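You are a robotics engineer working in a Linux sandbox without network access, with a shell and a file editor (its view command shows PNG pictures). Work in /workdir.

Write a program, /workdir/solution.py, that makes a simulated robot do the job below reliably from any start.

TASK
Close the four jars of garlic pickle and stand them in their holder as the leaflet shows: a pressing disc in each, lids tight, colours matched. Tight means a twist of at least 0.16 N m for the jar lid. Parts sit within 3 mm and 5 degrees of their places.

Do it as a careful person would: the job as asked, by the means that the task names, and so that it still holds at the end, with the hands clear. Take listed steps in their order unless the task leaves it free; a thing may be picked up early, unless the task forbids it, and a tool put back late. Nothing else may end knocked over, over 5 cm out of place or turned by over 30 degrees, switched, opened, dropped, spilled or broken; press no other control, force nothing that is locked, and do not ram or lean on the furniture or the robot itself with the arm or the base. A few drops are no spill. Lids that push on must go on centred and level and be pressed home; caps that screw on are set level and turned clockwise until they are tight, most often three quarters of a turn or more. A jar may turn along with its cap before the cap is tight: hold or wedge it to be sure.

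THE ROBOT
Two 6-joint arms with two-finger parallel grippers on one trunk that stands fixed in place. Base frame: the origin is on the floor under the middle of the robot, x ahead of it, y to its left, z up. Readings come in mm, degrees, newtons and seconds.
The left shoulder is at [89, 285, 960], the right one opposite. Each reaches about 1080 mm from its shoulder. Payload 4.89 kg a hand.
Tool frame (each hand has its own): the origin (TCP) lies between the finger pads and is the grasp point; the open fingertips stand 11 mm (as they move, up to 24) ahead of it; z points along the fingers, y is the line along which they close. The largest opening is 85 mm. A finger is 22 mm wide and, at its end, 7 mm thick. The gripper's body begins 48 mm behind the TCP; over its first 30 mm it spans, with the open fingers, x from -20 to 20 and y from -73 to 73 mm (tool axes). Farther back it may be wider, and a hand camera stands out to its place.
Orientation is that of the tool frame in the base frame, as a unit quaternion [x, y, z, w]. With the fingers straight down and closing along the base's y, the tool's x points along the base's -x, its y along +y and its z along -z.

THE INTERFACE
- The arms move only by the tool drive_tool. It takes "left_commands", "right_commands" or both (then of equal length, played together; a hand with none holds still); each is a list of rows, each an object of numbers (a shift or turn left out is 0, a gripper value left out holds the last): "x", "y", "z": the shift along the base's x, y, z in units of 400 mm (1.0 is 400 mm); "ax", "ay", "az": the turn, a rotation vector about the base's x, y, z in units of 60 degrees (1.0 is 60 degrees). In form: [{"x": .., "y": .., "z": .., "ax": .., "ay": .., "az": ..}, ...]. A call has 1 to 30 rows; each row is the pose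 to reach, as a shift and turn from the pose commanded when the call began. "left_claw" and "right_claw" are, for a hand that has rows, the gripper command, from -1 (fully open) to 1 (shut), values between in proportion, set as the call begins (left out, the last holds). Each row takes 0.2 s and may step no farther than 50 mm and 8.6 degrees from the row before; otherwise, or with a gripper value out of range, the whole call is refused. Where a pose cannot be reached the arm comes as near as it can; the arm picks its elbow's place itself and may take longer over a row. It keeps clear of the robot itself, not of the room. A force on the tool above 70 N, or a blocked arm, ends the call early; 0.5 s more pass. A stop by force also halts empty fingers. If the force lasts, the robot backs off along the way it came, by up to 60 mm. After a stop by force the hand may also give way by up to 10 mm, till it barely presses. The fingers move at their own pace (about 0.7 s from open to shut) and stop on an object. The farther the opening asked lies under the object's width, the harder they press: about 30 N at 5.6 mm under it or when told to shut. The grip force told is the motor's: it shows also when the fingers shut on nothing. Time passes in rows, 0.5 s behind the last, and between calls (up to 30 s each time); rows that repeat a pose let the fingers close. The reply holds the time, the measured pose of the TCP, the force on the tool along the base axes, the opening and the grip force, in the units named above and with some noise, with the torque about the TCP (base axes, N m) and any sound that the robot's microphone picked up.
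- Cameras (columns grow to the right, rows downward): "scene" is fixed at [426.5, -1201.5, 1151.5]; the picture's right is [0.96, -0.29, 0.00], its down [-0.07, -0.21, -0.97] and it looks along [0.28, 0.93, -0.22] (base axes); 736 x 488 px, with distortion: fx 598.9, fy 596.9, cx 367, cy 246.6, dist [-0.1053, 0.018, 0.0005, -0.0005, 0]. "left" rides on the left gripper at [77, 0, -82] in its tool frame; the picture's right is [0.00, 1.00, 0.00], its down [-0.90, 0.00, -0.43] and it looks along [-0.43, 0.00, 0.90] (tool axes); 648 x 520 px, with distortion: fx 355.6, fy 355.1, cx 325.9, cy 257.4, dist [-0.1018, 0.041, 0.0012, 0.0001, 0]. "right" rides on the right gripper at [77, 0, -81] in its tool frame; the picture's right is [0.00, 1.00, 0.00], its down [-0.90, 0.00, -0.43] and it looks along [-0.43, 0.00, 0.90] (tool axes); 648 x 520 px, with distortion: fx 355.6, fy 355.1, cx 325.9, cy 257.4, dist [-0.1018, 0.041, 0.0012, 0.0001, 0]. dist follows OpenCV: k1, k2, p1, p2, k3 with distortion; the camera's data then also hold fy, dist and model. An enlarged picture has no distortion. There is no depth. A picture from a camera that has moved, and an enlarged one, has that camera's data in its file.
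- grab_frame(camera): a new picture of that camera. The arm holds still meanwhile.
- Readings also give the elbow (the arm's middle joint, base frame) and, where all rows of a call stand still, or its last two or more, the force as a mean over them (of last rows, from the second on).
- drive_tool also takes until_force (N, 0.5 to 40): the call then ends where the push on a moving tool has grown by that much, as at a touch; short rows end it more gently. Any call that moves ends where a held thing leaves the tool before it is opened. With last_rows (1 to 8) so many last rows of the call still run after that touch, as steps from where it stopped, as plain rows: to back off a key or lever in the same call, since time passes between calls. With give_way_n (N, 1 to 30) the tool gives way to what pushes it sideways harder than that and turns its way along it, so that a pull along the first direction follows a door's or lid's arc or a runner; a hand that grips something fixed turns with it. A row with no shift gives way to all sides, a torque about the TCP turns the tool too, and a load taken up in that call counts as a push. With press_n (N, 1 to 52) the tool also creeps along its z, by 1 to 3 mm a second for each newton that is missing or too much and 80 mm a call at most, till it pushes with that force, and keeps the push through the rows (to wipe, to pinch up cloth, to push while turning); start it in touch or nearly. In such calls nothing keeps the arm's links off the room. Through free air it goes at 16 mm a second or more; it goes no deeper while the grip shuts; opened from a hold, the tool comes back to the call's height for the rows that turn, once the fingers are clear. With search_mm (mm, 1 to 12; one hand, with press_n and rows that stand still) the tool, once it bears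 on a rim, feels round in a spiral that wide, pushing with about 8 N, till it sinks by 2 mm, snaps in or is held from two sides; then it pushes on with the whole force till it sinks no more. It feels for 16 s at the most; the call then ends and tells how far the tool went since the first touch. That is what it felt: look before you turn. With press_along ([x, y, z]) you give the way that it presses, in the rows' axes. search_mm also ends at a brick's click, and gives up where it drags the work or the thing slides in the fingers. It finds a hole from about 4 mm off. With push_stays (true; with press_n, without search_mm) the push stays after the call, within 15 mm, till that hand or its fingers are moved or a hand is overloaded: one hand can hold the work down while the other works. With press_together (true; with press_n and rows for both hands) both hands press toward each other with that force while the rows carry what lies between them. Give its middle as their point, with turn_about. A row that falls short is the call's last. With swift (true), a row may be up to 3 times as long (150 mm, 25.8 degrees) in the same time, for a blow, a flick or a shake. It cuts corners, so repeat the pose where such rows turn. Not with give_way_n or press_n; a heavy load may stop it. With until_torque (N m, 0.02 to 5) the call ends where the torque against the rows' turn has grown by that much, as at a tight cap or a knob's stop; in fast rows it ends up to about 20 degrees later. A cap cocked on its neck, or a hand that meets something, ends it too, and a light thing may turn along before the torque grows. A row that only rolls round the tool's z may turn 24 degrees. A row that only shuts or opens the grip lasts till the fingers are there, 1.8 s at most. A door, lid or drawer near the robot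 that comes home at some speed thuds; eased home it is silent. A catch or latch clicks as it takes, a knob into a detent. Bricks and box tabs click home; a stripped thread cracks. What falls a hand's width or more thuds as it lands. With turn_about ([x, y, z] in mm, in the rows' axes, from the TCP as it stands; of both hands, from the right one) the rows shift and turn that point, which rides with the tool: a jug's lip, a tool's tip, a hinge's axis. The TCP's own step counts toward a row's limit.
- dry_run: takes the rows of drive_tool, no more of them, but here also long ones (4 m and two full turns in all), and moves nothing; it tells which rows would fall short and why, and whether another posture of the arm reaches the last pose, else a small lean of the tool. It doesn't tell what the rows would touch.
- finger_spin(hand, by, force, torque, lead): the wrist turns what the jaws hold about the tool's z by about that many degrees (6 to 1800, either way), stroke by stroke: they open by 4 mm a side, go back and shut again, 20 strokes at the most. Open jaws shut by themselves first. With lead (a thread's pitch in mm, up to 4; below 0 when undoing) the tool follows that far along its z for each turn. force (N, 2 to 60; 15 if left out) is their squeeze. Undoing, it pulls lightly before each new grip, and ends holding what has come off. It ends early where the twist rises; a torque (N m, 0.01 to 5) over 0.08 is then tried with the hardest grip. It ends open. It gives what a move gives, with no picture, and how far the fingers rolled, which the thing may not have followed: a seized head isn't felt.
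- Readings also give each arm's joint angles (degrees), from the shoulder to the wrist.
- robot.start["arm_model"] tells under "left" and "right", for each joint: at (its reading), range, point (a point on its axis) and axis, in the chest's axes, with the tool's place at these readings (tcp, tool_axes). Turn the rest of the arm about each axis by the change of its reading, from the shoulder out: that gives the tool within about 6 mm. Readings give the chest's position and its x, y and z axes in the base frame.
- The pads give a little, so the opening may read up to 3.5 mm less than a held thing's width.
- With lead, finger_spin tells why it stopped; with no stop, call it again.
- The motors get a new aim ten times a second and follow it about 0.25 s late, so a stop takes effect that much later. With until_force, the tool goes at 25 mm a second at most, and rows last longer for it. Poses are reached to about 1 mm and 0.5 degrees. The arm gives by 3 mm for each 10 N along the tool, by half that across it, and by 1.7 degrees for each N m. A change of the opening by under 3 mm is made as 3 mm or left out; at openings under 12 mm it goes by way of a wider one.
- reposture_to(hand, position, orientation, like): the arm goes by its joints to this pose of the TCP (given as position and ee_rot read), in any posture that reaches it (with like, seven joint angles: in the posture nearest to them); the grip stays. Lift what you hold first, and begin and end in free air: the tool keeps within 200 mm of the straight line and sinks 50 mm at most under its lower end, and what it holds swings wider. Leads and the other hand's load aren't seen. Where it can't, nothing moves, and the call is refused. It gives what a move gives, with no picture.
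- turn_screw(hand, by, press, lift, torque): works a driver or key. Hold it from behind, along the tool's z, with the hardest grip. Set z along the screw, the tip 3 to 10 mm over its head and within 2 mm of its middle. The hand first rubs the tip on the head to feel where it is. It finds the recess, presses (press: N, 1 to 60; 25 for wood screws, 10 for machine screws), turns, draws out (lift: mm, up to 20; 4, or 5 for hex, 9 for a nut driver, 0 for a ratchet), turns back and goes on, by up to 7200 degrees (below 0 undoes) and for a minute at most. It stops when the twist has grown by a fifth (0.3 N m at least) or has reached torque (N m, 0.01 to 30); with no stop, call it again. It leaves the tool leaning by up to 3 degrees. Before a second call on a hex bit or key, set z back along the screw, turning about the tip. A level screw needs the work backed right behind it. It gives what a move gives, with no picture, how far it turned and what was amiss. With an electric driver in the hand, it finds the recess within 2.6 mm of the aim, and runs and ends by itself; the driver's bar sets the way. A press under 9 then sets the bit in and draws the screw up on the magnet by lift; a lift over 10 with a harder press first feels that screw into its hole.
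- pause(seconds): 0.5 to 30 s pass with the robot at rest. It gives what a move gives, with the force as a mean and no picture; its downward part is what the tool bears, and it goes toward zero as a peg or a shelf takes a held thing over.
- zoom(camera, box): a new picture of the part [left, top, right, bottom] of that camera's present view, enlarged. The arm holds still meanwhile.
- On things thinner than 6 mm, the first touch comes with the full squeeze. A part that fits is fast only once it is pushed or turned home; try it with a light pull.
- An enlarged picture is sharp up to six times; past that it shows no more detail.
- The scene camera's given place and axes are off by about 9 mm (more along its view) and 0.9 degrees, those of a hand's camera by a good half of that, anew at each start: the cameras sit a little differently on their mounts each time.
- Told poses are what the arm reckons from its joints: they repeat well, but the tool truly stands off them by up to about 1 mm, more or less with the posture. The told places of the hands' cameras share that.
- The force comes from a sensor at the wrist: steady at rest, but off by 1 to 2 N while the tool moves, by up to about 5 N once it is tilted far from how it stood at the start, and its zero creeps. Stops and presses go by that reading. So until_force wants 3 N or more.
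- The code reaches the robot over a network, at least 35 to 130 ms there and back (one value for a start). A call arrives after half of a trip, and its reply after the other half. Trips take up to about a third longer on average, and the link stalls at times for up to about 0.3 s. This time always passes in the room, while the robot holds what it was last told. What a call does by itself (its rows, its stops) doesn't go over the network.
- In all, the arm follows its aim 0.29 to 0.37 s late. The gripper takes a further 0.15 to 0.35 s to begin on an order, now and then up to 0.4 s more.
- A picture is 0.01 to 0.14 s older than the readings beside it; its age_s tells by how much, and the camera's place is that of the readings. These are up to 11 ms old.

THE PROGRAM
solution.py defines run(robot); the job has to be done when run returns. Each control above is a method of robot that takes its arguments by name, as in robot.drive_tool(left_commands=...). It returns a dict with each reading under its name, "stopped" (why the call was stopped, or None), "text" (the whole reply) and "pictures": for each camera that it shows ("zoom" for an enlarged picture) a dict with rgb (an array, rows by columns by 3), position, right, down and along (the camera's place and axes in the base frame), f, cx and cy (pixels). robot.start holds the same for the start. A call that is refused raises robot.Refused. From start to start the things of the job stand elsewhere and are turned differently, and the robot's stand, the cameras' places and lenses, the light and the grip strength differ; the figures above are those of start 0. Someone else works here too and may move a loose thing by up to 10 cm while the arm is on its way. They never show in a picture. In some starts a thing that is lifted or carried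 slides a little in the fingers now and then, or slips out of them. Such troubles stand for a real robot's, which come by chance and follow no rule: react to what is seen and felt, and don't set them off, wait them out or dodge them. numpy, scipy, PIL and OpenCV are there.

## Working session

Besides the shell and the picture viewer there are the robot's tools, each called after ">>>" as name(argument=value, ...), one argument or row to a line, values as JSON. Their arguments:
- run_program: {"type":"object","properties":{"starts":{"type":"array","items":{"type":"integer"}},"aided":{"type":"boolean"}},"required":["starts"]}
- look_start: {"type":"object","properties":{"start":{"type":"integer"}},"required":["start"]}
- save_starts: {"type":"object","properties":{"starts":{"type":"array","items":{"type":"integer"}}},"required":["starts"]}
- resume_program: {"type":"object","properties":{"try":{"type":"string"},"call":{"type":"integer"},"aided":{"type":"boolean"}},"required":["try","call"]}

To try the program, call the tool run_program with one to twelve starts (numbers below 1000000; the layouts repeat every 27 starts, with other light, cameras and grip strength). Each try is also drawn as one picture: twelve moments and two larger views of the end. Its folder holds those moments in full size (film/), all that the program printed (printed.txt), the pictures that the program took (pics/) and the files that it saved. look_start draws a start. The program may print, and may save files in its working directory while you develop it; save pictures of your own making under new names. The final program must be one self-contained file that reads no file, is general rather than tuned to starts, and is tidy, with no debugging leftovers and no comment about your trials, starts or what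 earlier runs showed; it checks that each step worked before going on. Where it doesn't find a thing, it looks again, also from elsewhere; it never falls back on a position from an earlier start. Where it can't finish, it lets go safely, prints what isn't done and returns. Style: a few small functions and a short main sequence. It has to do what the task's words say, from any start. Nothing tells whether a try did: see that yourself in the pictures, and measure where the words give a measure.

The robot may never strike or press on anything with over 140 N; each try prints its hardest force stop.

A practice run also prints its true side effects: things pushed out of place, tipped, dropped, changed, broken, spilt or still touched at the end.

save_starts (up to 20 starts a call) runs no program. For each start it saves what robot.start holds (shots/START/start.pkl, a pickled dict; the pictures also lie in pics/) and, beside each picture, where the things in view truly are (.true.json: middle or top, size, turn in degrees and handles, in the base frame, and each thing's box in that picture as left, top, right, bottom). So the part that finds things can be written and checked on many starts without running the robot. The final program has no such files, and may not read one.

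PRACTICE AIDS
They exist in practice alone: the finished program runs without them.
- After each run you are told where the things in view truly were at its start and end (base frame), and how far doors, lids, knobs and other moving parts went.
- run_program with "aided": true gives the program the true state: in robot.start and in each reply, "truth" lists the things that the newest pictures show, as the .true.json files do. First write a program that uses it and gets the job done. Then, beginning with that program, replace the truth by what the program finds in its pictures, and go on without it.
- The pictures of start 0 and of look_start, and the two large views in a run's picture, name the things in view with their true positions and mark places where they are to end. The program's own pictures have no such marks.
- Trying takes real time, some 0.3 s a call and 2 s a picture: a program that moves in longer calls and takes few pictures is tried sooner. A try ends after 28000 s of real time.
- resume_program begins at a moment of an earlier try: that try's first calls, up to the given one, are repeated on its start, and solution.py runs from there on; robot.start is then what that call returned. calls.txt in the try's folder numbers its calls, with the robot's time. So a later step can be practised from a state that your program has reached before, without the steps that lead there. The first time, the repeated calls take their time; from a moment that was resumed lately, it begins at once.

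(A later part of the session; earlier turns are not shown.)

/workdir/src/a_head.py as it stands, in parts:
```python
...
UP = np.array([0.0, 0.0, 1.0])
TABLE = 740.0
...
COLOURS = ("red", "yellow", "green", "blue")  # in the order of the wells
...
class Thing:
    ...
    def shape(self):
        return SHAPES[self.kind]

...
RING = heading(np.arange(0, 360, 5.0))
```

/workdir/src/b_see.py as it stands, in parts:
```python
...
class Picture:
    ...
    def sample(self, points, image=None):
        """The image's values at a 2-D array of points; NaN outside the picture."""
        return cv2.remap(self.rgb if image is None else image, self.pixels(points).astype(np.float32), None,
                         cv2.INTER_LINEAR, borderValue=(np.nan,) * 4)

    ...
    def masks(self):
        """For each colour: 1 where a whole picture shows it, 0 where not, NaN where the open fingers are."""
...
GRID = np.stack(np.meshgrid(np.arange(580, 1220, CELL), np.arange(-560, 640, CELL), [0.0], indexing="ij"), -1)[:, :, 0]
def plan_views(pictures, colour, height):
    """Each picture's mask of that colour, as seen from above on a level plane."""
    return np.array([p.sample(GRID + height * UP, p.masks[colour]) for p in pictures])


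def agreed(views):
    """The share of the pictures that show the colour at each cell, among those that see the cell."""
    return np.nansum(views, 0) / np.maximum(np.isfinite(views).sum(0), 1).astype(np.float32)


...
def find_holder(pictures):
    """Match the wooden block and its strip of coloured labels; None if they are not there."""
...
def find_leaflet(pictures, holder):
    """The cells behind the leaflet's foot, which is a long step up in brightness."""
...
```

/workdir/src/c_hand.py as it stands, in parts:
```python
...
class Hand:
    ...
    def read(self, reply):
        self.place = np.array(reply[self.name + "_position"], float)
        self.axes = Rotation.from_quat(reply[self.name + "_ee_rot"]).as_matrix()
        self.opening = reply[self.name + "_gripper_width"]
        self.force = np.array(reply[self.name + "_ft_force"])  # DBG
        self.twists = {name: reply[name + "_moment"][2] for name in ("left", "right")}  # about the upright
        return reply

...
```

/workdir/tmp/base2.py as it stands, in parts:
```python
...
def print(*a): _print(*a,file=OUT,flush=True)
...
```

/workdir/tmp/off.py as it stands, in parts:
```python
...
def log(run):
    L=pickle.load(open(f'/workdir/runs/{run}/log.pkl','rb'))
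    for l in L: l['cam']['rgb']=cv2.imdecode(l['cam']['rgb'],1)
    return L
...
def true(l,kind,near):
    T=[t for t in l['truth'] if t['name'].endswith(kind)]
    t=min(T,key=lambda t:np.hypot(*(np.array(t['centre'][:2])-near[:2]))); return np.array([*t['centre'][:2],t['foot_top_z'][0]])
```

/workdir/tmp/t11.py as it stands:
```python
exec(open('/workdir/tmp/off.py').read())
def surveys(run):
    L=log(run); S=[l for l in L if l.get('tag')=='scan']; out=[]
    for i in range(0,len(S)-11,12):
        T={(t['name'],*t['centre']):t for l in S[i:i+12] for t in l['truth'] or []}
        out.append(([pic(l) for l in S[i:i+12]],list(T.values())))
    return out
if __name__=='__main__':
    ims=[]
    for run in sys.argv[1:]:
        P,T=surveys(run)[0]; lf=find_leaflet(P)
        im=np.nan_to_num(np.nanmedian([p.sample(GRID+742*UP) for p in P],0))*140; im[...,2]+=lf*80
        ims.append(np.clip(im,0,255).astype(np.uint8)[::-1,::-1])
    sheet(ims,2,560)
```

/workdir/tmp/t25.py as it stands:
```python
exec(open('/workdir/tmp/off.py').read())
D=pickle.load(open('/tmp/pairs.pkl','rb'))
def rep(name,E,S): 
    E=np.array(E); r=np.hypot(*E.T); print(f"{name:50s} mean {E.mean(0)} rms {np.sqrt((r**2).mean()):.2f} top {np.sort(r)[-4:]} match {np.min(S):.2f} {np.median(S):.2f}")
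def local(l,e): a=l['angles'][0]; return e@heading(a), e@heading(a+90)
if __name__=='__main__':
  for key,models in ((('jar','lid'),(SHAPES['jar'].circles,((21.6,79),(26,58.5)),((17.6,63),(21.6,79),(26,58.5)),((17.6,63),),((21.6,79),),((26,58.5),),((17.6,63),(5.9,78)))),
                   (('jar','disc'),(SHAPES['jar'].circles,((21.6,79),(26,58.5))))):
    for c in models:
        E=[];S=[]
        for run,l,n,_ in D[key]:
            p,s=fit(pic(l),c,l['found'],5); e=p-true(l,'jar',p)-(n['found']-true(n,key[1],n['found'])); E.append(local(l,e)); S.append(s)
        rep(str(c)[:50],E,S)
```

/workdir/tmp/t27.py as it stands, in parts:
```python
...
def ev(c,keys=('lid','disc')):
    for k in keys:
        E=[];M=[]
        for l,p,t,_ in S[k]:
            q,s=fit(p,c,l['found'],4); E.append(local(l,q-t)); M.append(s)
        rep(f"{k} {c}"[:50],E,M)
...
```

View /workdir/tmp/m.png

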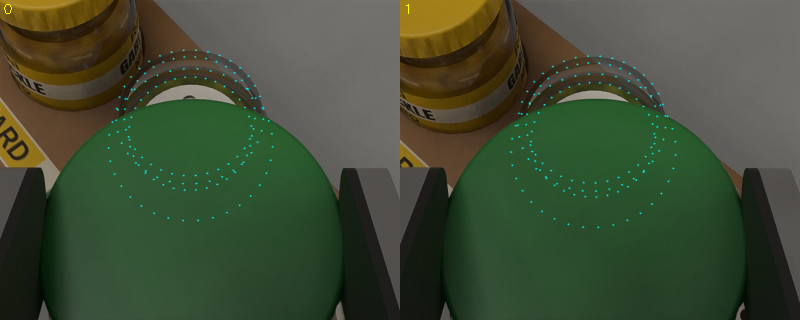

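```bash
cd /workdir; cat > tmp/t31.py <<'E'
exec(open('/workdir/tmp/t25.py').read().split("if __name__")[0])
import collections
G=collections.defaultdict(lambda: collections.defaultdict(list))
for key,v in D.items():
    for run,l,n,_ in v:
        if l['angles'][1]>41: continue
        kind=n['kind'].split()[-1]
        e=np.array(local(l,n['found']-true(n,'lid' if n['kind']=='closed jar' else kind,n['found'])))
        G[run[4:],l['hand'][0]][n['kind']].append(e)
        if key[0]=='jar': G[run[4:],l['hand'][0]]['seat'+key[1]].append(np.array(local(l,l['found']-true(l,'jar',l['found']))))
for k,v in G.items():
    print(*k,*[f"{t} "+' '.join(f"{a:.1f},{b:.1f}" for a,b in v[t]) +' |' for t in ('lid','disc','jar','seatdisc','seatlid') if v[t]])
E
python3 tmp/t31.py
```

```text
start2 l lid 0.1,-0.7 1.0,-0.4 | disc 0.4,-0.2 0.1,0.1 | jar 0.3,-0.1 0.2,-0.5 1.8,-0.2 | seatdisc 0.7,-0.8 0.2,-0.7 | seatlid 0.7,-0.9 0.4,0.1 |
start2 r lid -0.6,-0.3 -0.6,0.0 | disc -0.6,0.0 -1.1,0.5 | jar 3.1,0.9 | seatdisc -0.4,-0.1 -0.6,-0.2 | seatlid -0.9,-0.2 -0.7,-0.1 |
start5 r lid -1.1,-0.5 -0.9,-0.8 | disc -0.4,-1.5 -0.5,-0.4 | jar -0.3,-0.3 -1.5,-0.7 | seatdisc 0.4,-0.7 0.2,-0.6 | seatlid -0.1,-1.5 0.4,-0.7 |
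start5 l lid -0.1,-0.1 0.2,0.5 | disc 0.3,0.5 0.4,0.1 | jar 0.6,0.9 -0.1,0.7 | seatdisc -0.1,0.0 0.5,0.2 | seatlid 0.6,0.8 0.3,-0.1 |
start8 l lid -0.5,2.3 -0.8,1.3 | disc -1.5,1.7 -1.1,2.1 | jar -1.2,1.7 -0.6,1.9 -1.4,2.0 | seatdisc -1.1,0.5 -0.8,1.0 | seatlid -2.3,0.9 -0.4,0.9 |
start8 r lid -0.4,-1.5 0.6,-2.4 | disc 0.0,-1.7 0.7,-1.6 | jar 0.6,-1.4 | seatdisc -0.5,-1.5 -0.0,-1.5 | seatlid 0.0,-1.5 0.4,-1.1 |
start10 l lid 1.1,-1.3 1.5,-1.3 | disc 1.1,-0.9 0.9,-0.9 | jar 0.9,-1.1 0.8,-1.1 1.7,-1.6 | seatdisc 1.0,-0.2 0.7,-1.0 | seatlid -0.5,0.4 1.5,-1.1 |
start10 r lid -1.3,-0.1 -1.2,-0.1 | disc -1.2,0.0 -1.0,-0.5 | jar -0.8,-0.5 | seatdisc -1.4,-0.7 -0.8,-0.4 | seatlid -1.6,-0.8 -0.9,-0.2 |
start12 l lid -0.1,0.5 -0.5,0.5 | disc -0.4,-0.1 -0.7,1.2 | jar -1.5,-0.1 -1.1,0.2 -0.3,0.5 | seatdisc -0.2,0.4 -0.7,-0.2 | seatlid 0.3,0.2 -0.9,-0.1 |
start12 r lid 0.3,-1.9 0.1,-2.4 | disc 0.4,-2.2 -0.3,-2.0 | jar -0.4,-1.9 | seatdisc 0.5,-1.8 -0.6,-2.0 | seatlid 0.6,-2.0 0.2,-1.6 |
start14 l lid 0.4,-0.8 0.0,-1.2 | disc 0.6,-0.7 -0.4,-0.1 | jar -0.3,-1.1 -0.1,-0.5 -0.1,-1.2 | seatdisc 0.2,-1.3 -0.3,-1.1 | seatlid -0.6,-0.8 -1.6,-2.2 |
start14 r lid -0.3,1.6 -0.8,0.6 | disc -0.4,0.9 -0.1,0.8 | jar -1.0,1.3 | seatdisc -0.6,0.2 -0.5,0.3 | seatlid 0.1,-0.3 -0.5,0.1 |
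start15 r lid -0.7,-0.4 -0.6,-0.1 | disc -1.1,-0.3 -0.8,-0.5 | jar -1.1,-0.1 -1.4,0.2 | seatdisc -1.0,-0.2 -0.2,-0.4 | seatlid -0.8,-0.8 -0.9,-0.2 |
start15 l lid -0.5,0.0 -1.0,-0.2 | disc -0.2,-1.0 -0.4,-0.1 | jar 0.2,-0.6 -1.3,-0.0 | seatdisc -1.2,-0.8 -0.2,-0.6 | seatlid -1.0,-0.3 -1.1,-0.1 |
start16 l lid -0.0,-0.2 0.3,-0.2 | disc 0.1,0.0 1.0,-0.2 | jar -0.1,0.2 -0.9,-0.2 0.4,-0.1 | seatdisc -0.6,-0.1 -0.7,0.1 | seatlid -0.7,-0.3 -0.2,-0.7 |
start16 r lid -0.7,-1.0 -1.4,-0.1 | disc -1.9,-0.1 -0.5,-0.1 | jar -1.4,0.5 | seatdisc -1.5,-0.9 -1.3,-1.1 | seatlid -1.5,-1.3 -1.4,-0.9 |
start17 l lid 0.4,0.1 0.1,0.1 | disc 0.1,0.1 0.5,-0.2 | jar -0.0,0.9 0.5,0.9 -0.0,1.2 | seatdisc 0.9,-0.6 0.1,-0.2 | seatlid -1.0,0.7 0.6,-0.2 |
start17 r lid 0.1,-1.1 0.4,-1.3 | disc 0.2,-2.4 0.7,-1.3 | jar -0.6,-1.8 | seatdisc 0.7,-1.7 0.9,-1.5 | seatlid -0.0,-1.5 0.2,-1.4 |
start20 r lid 0.9,-0.5 | disc 0.7,-1.2 0.9,-1.1 | jar 0.4,-0.2 0.4,-1.0 | seatdisc 0.5,-0.7 0.5,-0.4 | seatlid 0.8,-0.9 |
start20 l lid -0.9,-0.1 | disc -0.3,0.6 -0.6,1.1 | jar -0.4,0.9 -1.7,0.4 | seatdisc -1.0,0.2 -0.8,0.1 | seatlid -1.4,2.6 |
start21 r lid 0.9,-0.7 0.7,-1.3 | disc 0.7,-1.1 0.8,-0.9 | jar -0.2,-0.4 -0.1,-0.8 | seatdisc 0.6,-1.3 0.5,-1.4 | seatlid 0.8,-1.6 1.2,-1.1 |
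start21 l lid -0.2,0.2 0.4,-0.2 | disc -0.0,0.1 0.1,0.5 | jar 4.2,-0.3 -0.2,0.2 | seatdisc -0.1,0.3 0.1,0.7 | seatlid -0.2,0.5 0.3,0.8 |
```

```bash
cd /workdir; grep -h -A9 '== stand_jar blue' runs/023_start2/out.txt | head -7 | tr -s ' ' | cut -c1-140;  grep -h -A7 '== stand_jar yellow' runs/023_start21/out.txt | head -7 | tr -s ' '| cut -c1-140; grep -h -A13 '== tighten red' runs/023_start5/out.txt | head -13 | tr -s ' '| cut -c1-170; grep -h -B3 'blue well is not' runs/023_start8/out.txt | tr -s ' '| cut -c1-140; cat > tmp/t32.py <<'E'
exec(open('/workdir/tmp/t27.py').read().split("\nif __name__")[0])
for c in (((26,56,2),(28,56,-2),(19.2,79,1),(21.6,79,1),(19,66,1)),((26,57,1),(28,57,-1),(19.2,79,1),(21.6,79,1),(19,66,1)),((26,57,2),(28,57,-2),(19.2,79,1),(21.6,79,1),(19,66,1),(17.6,63,1)),((26,57,1),(28,57,-1),(19.2,79,1),(17.6,63,1))): ev(c,('lid','disc'))
E
python3 tmp/t32.py
```

```text
187 == stand_jar blue
187 plan -3.9 right [ 46. 25. -180.] [ 46. 25. -180.]
195 look#38 c113 blue jar [ 750.2 -255.1 740. ] moved [-1.8 -1.1 0. ] s 0.89 err [-0.8 -1.1 0. ] tilt 0 yaw -100
202 held#39 c117 blue jar [ 752.5 -252.4 740. ] moved [2.3 2.7 0. ] s 0.64 err [1.5 2.6 0. ] tilt 0 yaw -101
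207 look#40 c121 blue well [856.9 -48.7 746. ] moved [-3.9 3.1 0. ] s 1.34 
209 held#41 c123 blue jar [857.5 -48.2 855.5] moved [0. 0. 0.] s 0.69 was 0.65 err [1.5 2.8 0.5] tilt 0 yaw -101
213 down blue jar [ 0.2 -0.4 18.6] [-0.1 -0.8 -1. ]
123 == stand_jar yellow
123 plan -3.4 left [-46. 25. 180.] [-62. 25. 180.]
131 look#27 c73 yellow jar [751.2 369. 740. ] moved [-2.8 -1. 0. ] s 0.82 err [0.2 0. 0. ] tilt 0 yaw -65
138 held#28 c77 yellow jar [753.8 366.3 740. ] moved [ 2.6 -2.7 0. ] s 0.61 err [ 2.8 -2.7 0. ] tilt 0 yaw -65
144 look#29 c81 yellow well [848.9 95.7 746. ] moved [0.7 1.9 0. ] s 1.30 
146 held#30 c83 yellow jar [848.7 95.1 855.7] moved [0. 0. 0.] s 0.66 was 0.63 err [ 1.7 -3.9 -0.3] tilt 0 yaw -80
150 down yellow jar [ 0.4 0.1 18.2] [-0.2 -0.8 0.5]
480 == tighten red
480 plan -0.7 left [-62. 25. 180.] [-46. 25. 180.]
484 look#97 c328 red capped jar [863.3 163.2 746. ] moved [0.3 0. 0. ] s 1.22 err [0.3 0.2 0. ] tilt 0 yaw -143
491 held#98 c332 red capped jar [864.2 163.8 746. ] moved [0.9 0.6 0. ] s 1.24 err [ 0.2 -0.2 0. ] tilt 0 yaw -143
497 held#99 c336 red capped jar [670.2 30.1 858.8] moved [ 0.2 -0.3 3.8] s 0.81 was 0.54 err [ 0.2 0.1 27.8] tilt 0 yaw -127
503 held#100 c340 red capped jar [865.6 157. 842.9] moved [ 2.8 -6. -11.2] s 0.74 was 0.45 err [ 3.6 -6. 11.9] tilt 1 yaw -143
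506 down red capped jar [ 0.4 -0.1 30.3] [-1. -1.3 1.1]
506 held#101 c343 red capped jar [861.1 169. 763.6] moved [ -2.7 6. -12.7] s 1.19 was 0.74 err [ 1.1 -1. 0.6] tilt 1 yaw -143
507 searched {} [ 0.5 -0.3 30.2] [-0.8 -1. 5.7]
507 held#102 c345 red capped jar [860.8 168.7 763.6] moved [ -3.2 5.6 -12.6] s 1.20 was 0.76 err [ 0.8 -1.3 0.6] tilt 1 yaw -143
518 ! left call 346 stopped in row 2 (left hand): it sank and bears again, or is held from two sides; the commanded pose is now the measured one {'the left tool went sinc
518 searched {'search_mm': 4} [-1.6 -4.6 12.8] [-0.6 0.1 0.9]
518 held#103 c347 red capped jar [858.7 164.6 746.4] moved [ -2.9 6.6 -12.4] s 1.17 was 0.58 err [ 1.7 -1.4 0.4] tilt 2 yaw -133
1198 look#131 c715 blue well [811.8 -50.8 746. ] moved [-13.8 2.2 0. ] s 0.46 
1200 held#132 c717 blue closed jar [670.4 30.6 856.4] moved [0. 0. 0.] s 1.23 was 1.21 err [ 0.4 -0.4 0.4] tilt 0 yaw -89
1206 down blue closed jar [ 0.1 -0.2 0.3] [ 0.1 -1. -1.9]
1211 SETBACK the blue well is not where it should be
lid ((26, 56, 2), (28, 56, -2), (19.2, 79, 1), (21 mean [-0.02 -0.14] rms 0.77 top [1.27 1.49 1.55 1.56] match 0.58 0.67
disc ((26, 56, 2), (28, 56, -2), (19.2, 79, 1), (2 mean [-0.29 -0.18] rms 1.12 top [1.82 2.21 2.44 3.73] match 0.56 0.67
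lid ((26, 57, 1), (28, 57, -1), (19.2, 79, 1), (21 mean [-0.03 -0.09] rms 0.90 top [1.32 1.55 1.59 3.28] match 0.63 0.73
disc ((26, 57, 1), (28, 57, -1), (19.2, 79, 1), (2 mean [-0.22 -0.16] rms 1.04 top [1.38 1.82 2.52 3.96] match 0.59 0.74
lid ((26, 57, 2), (28, 57, -2), (19.2, 79, 1), (21 mean [ 0.03 -0.14] rms 0.82 top [1.39 1.4  1.6  2.12] match 0.64 0.79
disc ((26, 57, 2), (28, 57, -2), (19.2, 79, 1), (2 mean [-0.5  -0.11] rms 1.44 top [2.94 3.41 3.96 4.57] match 0.47 0.61
lid ((26, 57, 1), (28, 57, -1), (19.2, 79, 1), (17 mean [ 0.13 -0.15] rms 0.90 top [1.39 1.63 1.65 2.4 ] match 0.84 0.97
disc ((26, 57, 1), (28, 57, -1), (19.2, 79, 1), (1 mean [-0.99  0.1 ] rms 2.00 top [3.6  3.96 4.57 4.63] match 0.44 0.51
```

```bash
cd /workdir; cat > tmp/fallen.py <<'E'
def unit(vectors):
    return vectors / np.linalg.norm(vectors, axis=-1, keepdims=True)


def likeness(pictures, jar, places, axes):
    """How well the pictures show a jar's banded label, its pickle and its lid at each of these poses."""
    bands = [(jar.colour, (15, 40)), (jar.colour, (24, 31)), ("solid", (8, 50, 56)), ("any", (-4,)),
             (jar.colour, (73, 79))]
    seen = [[] for _ in bands]
    for picture in pictures:
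        aside = unit(np.cross(axes, picture.place - places))
        arc = places[:, None] + jar.shape.radius * RING[[-13, -7, 0, 7, 13], :2] @ np.stack([np.cross(aside, axes), aside], 1)
        for values, (colour, heights) in zip(seen, bands):
            values += [picture.sample(arc + height * axes[:, None], picture.masks[colour]) for height in heights]
    stripes, between, pickle, below, lid = (agreed(np.hstack(values).T) for values in seen)
    return (stripes - between) * (pickle + 1 - below + (1 - lid if jar.kind == "jar" else lid)) / 3


def find_fallen(pictures, jar, free):
    """The place and the axis of a jar that lies or leans, and how much it looks like it."""
    chance = np.random.default_rng(0)
    cells = GRID[free & (agreed(plan_views(pictures, jar.colour, TABLE + 45)) > 0.4)]
    if not len(cells):
        return None, None, 0.0
    labels = chance.choice(cells, 12000) + np.outer(TABLE + 26 + abs(chance.normal(0, 15, 12000)), UP)
    axes = unit(chance.normal(0, (1, 1, 0.4), labels.shape))
    for spread in np.geomspace(5, 0.4, 12):
        scores = likeness(pictures, jar, labels - LABEL * axes, axes)
        best = np.argsort(-scores)[:40].repeat(25)
        found = labels[best[0]] - LABEL * axes[best[0]], axes[best[0]], scores[best[0]]
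        labels = labels[best] + chance.normal(0, spread, (len(best), 3))
        axes = unit(axes[best] + chance.normal(0, spread / 30, labels.shape)) * chance.choice([-1, 1], (len(best), 1))
    return found
LABEL=27.5
E
cat > tmp/t33.py <<'E'
exec(open('/workdir/tmp/t11.py').read().split("if __name__")[0]); exec(open('/workdir/tmp/fallen.py').read())
for run,col,kind in (('023_start10','yellow','closed jar'),('023_start11','red','jar'),('023_start14','red','closed jar')):
    SS=surveys(run)
    for P,T in SS[-4:-1]:
        t=[t for t in T if t['name'].endswith('jar') and t['tilt']>30][0]; h=find_holder(P); free=~find_leaflet(P,h); t0=time.time()
        jar=Thing(kind,col); p,a,s=find_fallen(P,jar,free); flip=likeness(P,jar,(p+55*a)[None],-a[None])[0]
        print(run,f"s {s:.2f} flip {flip:.2f} err",p+39.5*a-t['centre'],'axis',a,f"tilt {np.degrees(np.arccos(a[2])):.0f}/{t['tilt']} {time.time()-t0:.1f}s")
    P,T=SS[0]; free=~find_leaflet(P,find_holder(P))
    print('  upright:',*[f"{r[2]:.2f}/{r[1][2]:.2f}" for r in (find_fallen(P,Thing('jar',c),free) for c in COLOURS)])
E
python3 tmp/t33.py
```

```text
023_start10 s 0.64 flip 0.32 err [-1.23 -2.16 -0.16] axis [-0.58 -0.81 -0.09] tilt 95/90 1.0s
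023_start10 s 0.59 flip 0.31 err [-1.58 -2.31 -0.51] axis [-0.59 -0.81 -0.06] tilt 94/90 1.0s
023_start10 s 0.66 flip 0.39 err [-1.96 -2.11 -0.67] axis [-0.58 -0.81 -0.06] tilt 94/90 1.0s
  upright: 0.29/0.53 0.29/-0.18 0.33/0.13 1.00/0.65
023_start11 s 0.84 flip 0.81 err [-15.99  11.15   0.33] axis [-0.85  0.52  0.02] tilt 89/90 1.0s
023_start11 s 0.84 flip 0.84 err [ 4.19 -1.31  0.47] axis [ 0.85 -0.53 -0.02] tilt 91/90 1.0s
023_start11 s 0.85 flip 0.83 err [ 5.03 -1.15  1.5 ] axis [ 0.85 -0.52  0.02] tilt 89/90 1.0s
  upright: 0.28/0.31 0.27/0.07 0.14/0.00 0.29/-0.67
023_start14 s 0.94 flip 0.34 err [ 3.18 -1.61 -0.33] axis [ 0.93 -0.04  0.35] tilt 69/70 1.0s
023_start14 s 0.92 flip 0.35 err [ 3.59 -1.01  0.51] axis [ 0.93 -0.03  0.37] tilt 68/70 1.0s
023_start14 s 0.94 flip 0.33 err [ 2.75 -0.42  0.85] axis [ 0.94 -0.06  0.34] tilt 70/70 1.0s
  upright: 0.25/0.23 0.26/0.01 0.14/0.14 0.35/0.24
```

```bash
cd /workdir; cat > tmp/t34.py <<'E'
exec(open('/workdir/tmp/t11.py').read().split("if __name__")[0]); exec(open('/workdir/tmp/fallen.py').read())
H=np.arange(-12,92,2.5); print(' '*9,*[f"{int(h):2d}" for h in H])
for run,col,a in (('023_start10','yellow',[-.58,-.81,0]),('023_start11','red',[.85,-.52,0]),('023_start14','red',[.94,-.04,.34])):
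    P,T=surveys(run)[-2]; a=unit(np.array(a)); t=[t for t in T if t['name'].endswith('jar') and t['tilt']>30][0]; p0=t['centre']-39.5*a
    for m,r in ((col,26),('solid',26),('any',26),('any',0),('solid',0)):
        V=[]
        for p in P:
            aside=unit(np.cross(a,p.place-p0)); arc=r*RING[[-13,-7,0,7,13],:2]@np.stack([np.cross(aside,a),aside])
            V.append(p.sample(p0+arc[:,None]+H[:,None]*a,p.masks[m]))
        print(f"{m:6s}{r:3d}",*[f"{min(int(v*10),9):2d}" for v in agreed(np.vstack(V))])
    print()
E
python3 tmp/t34.py
```

```text
          -12 -9 -7 -4 -2  0  3  5  8 10 13 15 18 20 23 25 28 30 33 35 38 40 43 45 48 50 53 55 58 60 63 65 68 70 73 75 78 80 83 85 88 90
yellow 26  0  0  0  0  0  2  3  4  5  5  5  9  9  9  9  9  3  1  0  1  9  9  9  9  9  7  6  6  6  4  2  5  8  9  9  9  9  9  5  2  1  1
solid  26  1  1  1  1  3  4  5  7  9  9  9  9  9  9  9  9  9  9  9  9  9  9  9  9  9  9  9  9  8  8  8  9  9  9  9  9  9  9  9  4  5  5
any    26  0  0  0  1  1  3  3  4  6  6  7  9  9  9  9  9  3  1  0  1  9  9  9  9  9  7  6  6  6  4  3  5  8  9  9  9  9  9  5  2  1  1
any     0  0  1  3  3  3  4  5  7  9  9  9  6  6  6  6  9  9  8  8  5  3  4  4  6  8  9  9  8  8  8  8  9  8  4  5  6  7  9  9  9  9  9
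solid   0  2  4  5  4  6  6  9  9  9  9  9  9  9  9  9  9  9  9  9  9  9  9  9  9  9  9  9  9  9  9  9  9  9  9  9  9  9  9  9  9  9  9

red    26  1  1  1  1  2  2  4  5  7  7  7  9  9  9  9  8  1  0  0  0  5  9  9  9  8  5  4  6  4  2  1  0  0  0  0  0  0  0  0  0  0  0
solid  26  1  1  2  2  3  4  6  9  9  9  9  9  9  9  9  9  9  9  9  9  9  9  9  9  9  9  8  8  7  6  4  3  3  4  5  5  6  6  6  7  7  8
any    26  1  1  1  1  2  2  4  5  7  7  7  9  9  9  9  9  4  2  1  1  7  9  9  9  8  7  6  6  6  4  2  3  2  3  3  4  5  5  5  6  6  7
any     0  0  0  1  2  3  4  4  8  9  9  9  9  9  8  8  8  6  8  6  5  5  6  8  7  6  8  8  8  9  9  8  6  5  4  3  6  6  8  9  9  9  9
solid   0  2  1  2  3  4  5  9  9  9  9  9  9  9  9  9  9  9  9  9  9  9  9  9  9  9  9  9  9  9  9  9  8  6  6  8  6  7  9  9  9  9  9

red    26  0  0  0  0  0  0  1  3  5  6  7  9  9  9  9  3  0  0  0  2  9  9  9  9  7  5  5  5  5  3  2  1  7  9  9  9  9  8  6  5  4  3
solid  26  0  0  0  0  0  1  3  7  8  9  9  9  9  9  9  9  9  9  9  9  9  9  9  9  9  9  9  9  9  9  8  8  9  9  9  9  9  9  9  8  8  8
any    26  0  0  0  0  0  0  1  3  5  6  7  9  9  9  9  5  2  1  1  5  9  9  9  9  9  8  8  8  7  7  6  5  8  9  9  9  9  9  8  8  8  7
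any     0  0  0  3  3  3  6  7  9  9  8  5  5  6  6  5  6  5  4  6  6  7  8  9  9  9  9  7  7  8  6  6  6  8  9  9  9  9  9  9  9  9  9
solid   0  1  3  3  5  7  7  9  9  9  9  9  9  9  9  9  9  9  9  9  9  9  9  9  9  9  9  9  9  9  8  8  9  9  9  9  9  9  9  9  9  9  9
```

```bash
cd /workdir; cat > tmp/fallen.py <<'E'
LABEL=31.5
def unit(vectors):
    return vectors / np.linalg.norm(vectors, axis=-1, keepdims=True)


def on_jar(pictures, mask, labels, axes, radius, heights):
    """How much of a mask the pictures show on the near halves of rings round jars with these labels and axes."""
    values = []
    for picture in pictures:
        aside = unit(np.cross(axes, picture.place - labels))
        arc = radius * RING[[-13, -7, 0, 7, 13], :2] @ np.stack([np.cross(aside, axes), aside], 1)
        values += [picture.sample((labels + (h - LABEL) * axes)[:, None] + arc, picture.masks[mask]) for h in heights]
    values = np.hstack(values)
    return np.nansum(values, 1) / np.maximum(np.isfinite(values).sum(1), 15 * len(heights))


def find_fallen(pictures, jar, free):
    """The place and the axis of a jar that lies or leans, and how much it looks like it."""
    chance = np.random.default_rng(0)
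    cells = GRID[free & (agreed(plan_views(pictures, jar.colour, TABLE + 45)) > 0.4)]
    if not len(cells):
        return None, None, 0.0
    labels = chance.choice(cells, 12000) + np.outer(TABLE + 26 + abs(chance.normal(0, 15, 12000)), UP)
    axes = unit(chance.normal(0, (1, 1, 0.4), labels.shape))
    for spread in np.geomspace(5, 0.4, 12):
        scores = (on_jar(pictures, jar.colour, labels, axes, 26, (17, 23.5, 39.5, 46)) - on_jar(pictures, jar.colour, labels, axes, 26, (28, 35))) * on_jar(pictures, "solid", labels, axes, 26, (9, 54))
        best = np.argsort(-scores)[:40].repeat(25)
        found = labels[best[0]], axes[best[0]], scores[best[0]]
        labels = labels[best] + chance.normal(0, spread, (len(best), 3))
        axes = unit(axes[best] + chance.normal(0, spread / 30, labels.shape))
    return found
E
cat > tmp/t33.py <<'E'
exec(open('/workdir/tmp/t11.py').read().split("if __name__")[0]); exec(open('/workdir/tmp/fallen.py').read())
def addedge(p):
    g=np.log(cv2.GaussianBlur(p.rgb,(0,0),.7).mean(-1)+.15); m=np.hypot(cv2.Sobel(g,-1,1,0),cv2.Sobel(g,-1,0,1))/8
    p.masks['edge']=np.float32(m/(m+.02)+0*p.masks['any'])
for run,col,kind in (('023_start10','yellow','closed jar'),('023_start11','red','jar'),('018_start0','green','jar'),('023_start14','red','closed jar')):
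    SS=surveys(run)
    for P,T in SS[-3:]:
        t=[t for t in T if t['name'].endswith('jar') and t['tilt']>30][0]; h=find_holder(P); free=~find_leaflet(P,h); t0=time.time()
        jar=Thing(kind,col); p,a,s=find_fallen(P,jar,free); a=a*np.sign(a@(t['centre']-p)); [addedge(x) for x in P]
        A=np.array([a,-a]); Q=np.array([p,p])
        print(run,f"s {s:.2f} err",p+8*a-t['centre'],f"tilt {np.degrees(np.arccos(a[2])):.0f}/{t['tilt']}",'edge',on_jar(P,'edge',Q,A,21.6,(66,70,74,78)),on_jar(P,'edge',Q,A,15,(70,74,78)),'col',on_jar(P,col,Q,A,25,(73,77,81)))
    P,T=SS[0]; free=~find_leaflet(P,find_holder(P))
    print('  upright:',*[f"{r[2]:.2f}/{r[1][2]:.2f}/{r[0][0]:.0f}" for r in (find_fallen(P,Thing('jar',c),free) for c in COLOURS)])
E
python3 tmp/t33.py
```

```text
023_start10 s 0.66 err [-2.74  0.07 -0.47] tilt 87/90 edge [0.68 0.47] [0.64 0.49] col [0.84 0.05]
023_start10 s 0.75 err [-0.67 -0.59  0.77] tilt 88/90 edge [0.65 0.46] [0.67 0.49] col [0.98 0.03]
023_start10 s 0.69 err [-1.36  0.02  0.12] tilt 89/90 edge [0.66 0.44] [0.68 0.46] col [0.97 0.01]
  upright: 0.20/0.02/773 0.18/0.29/804 0.28/-0.10/831 0.23/-0.23/1051
023_start11 s 0.92 err [1.33 0.58 0.5 ] tilt 91/90 edge [0.61 0.44] [0.57 0.44] col [0.   0.11]
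023_start11 s 0.91 err [1.47 0.91 0.82] tilt 90/90 edge [0.61 0.48] [0.56 0.47] col [0.   0.12]
023_start11 s 0.91 err [ 0.91  1.95 -0.09] tilt 93/90 edge [0.61 0.45] [0.59 0.46] col [0.   0.11]
  upright: 0.49/-1.00/764 0.17/0.09/753 0.12/0.18/821 0.38/0.30/839
018_start0 s 0.76 err [-1.75 -1.11  0.63] tilt 91/90 edge [0.64 0.45] [0.57 0.44] col [0. 0.]
018_start0 s 0.73 err [-1.15 -1.37  0.6 ] tilt 91/90 edge [0.66 0.47] [0.61 0.43] col [0. 0.]
018_start0 s 0.74 err [-2.09 -1.06  0.28] tilt 92/90 edge [0.59 0.42] [0.54 0.44] col [0. 0.]
  upright: 0.40/-0.16/887 0.39/0.17/883 0.33/-0.03/871 0.41/-0.25/872
023_start14 s 0.93 err [-0.35 -0.85  0.68] tilt 69/70 edge [0.7  0.37] [0.71 0.38] col [0.98 0.  ]
023_start14 s 0.92 err [-0.67 -0.73 -0.07] tilt 70/70 edge [0.67 0.38] [0.7  0.37] col [0.99 0.  ]
023_start14 s 0.94 err [-0.26 -0.26  0.08] tilt 69/70 edge [0.68 0.39] [0.69 0.38] col [0.98 0.  ]
  upright: 0.52/-1.00/778 0.34/0.04/879 0.28/-0.07/867 0.41/0.33/864
```

```bash
cd /workdir; python3 - <<'E'
s=open('tmp/t33.py').read()
a=s.index('def addedge'); b=s.index('for run,col')
s=s[:a]+'''def addedge(p):
    light=cv2.GaussianBlur(p.rgb,(0,0),.7).mean(-1)
    ripple=abs(light-cv2.medianBlur(light,5))
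    g=cv2.morphologyEx(light,cv2.MORPH_GRADIENT,np.ones((3,3)))
    p.masks['edge']=np.float32((g>3*np.median(g))&(cv2.dilate(np.nan_to_num(p.masks['any']),np.ones((5,5)))==0))+0*p.masks['any']
'''+s[b:].replace("    P,T=SS[0]","    continue\n    P,T=SS[0]")
open('tmp/t33.py','w').write(s)
E
python3 tmp/t33.py | cut -d' ' -f1,9-
```

```text
023_start10 tilt 87/90 edge [0.   0.32] [0.   0.28] col [0.84 0.05]
023_start10 tilt 88/90 edge [0.  0.3] [0.   0.36] col [0.98 0.03]
023_start10 0.12] tilt 89/90 edge [0.   0.31] [0.   0.28] col [0.97 0.01]
023_start11 tilt 91/90 edge [0.29 0.16] [0.18 0.16] col [0.   0.11]
023_start11 90/90 edge [0.3 0.2] [0.18 0.18] col [0.   0.12]
023_start11 -0.09] tilt 93/90 edge [0.29 0.14] [0.12 0.17] col [0.   0.11]
018_start0 tilt 91/90 edge [0.63 0.27] [0.46 0.21] col [0. 0.]
018_start0 ] tilt 91/90 edge [0.63 0.22] [0.49 0.12] col [0. 0.]
018_start0 tilt 92/90 edge [0.6  0.22] [0.53 0.26] col [0. 0.]
023_start14 tilt 69/70 edge [0.02 0.25] [0.   0.26] col [0.98 0.  ]
023_start14 70/70 edge [0.  0.3] [0.   0.24] col [0.99 0.  ]
023_start14 tilt 69/70 edge [0.01 0.29] [0.   0.26] col [0.98 0.  ]
```

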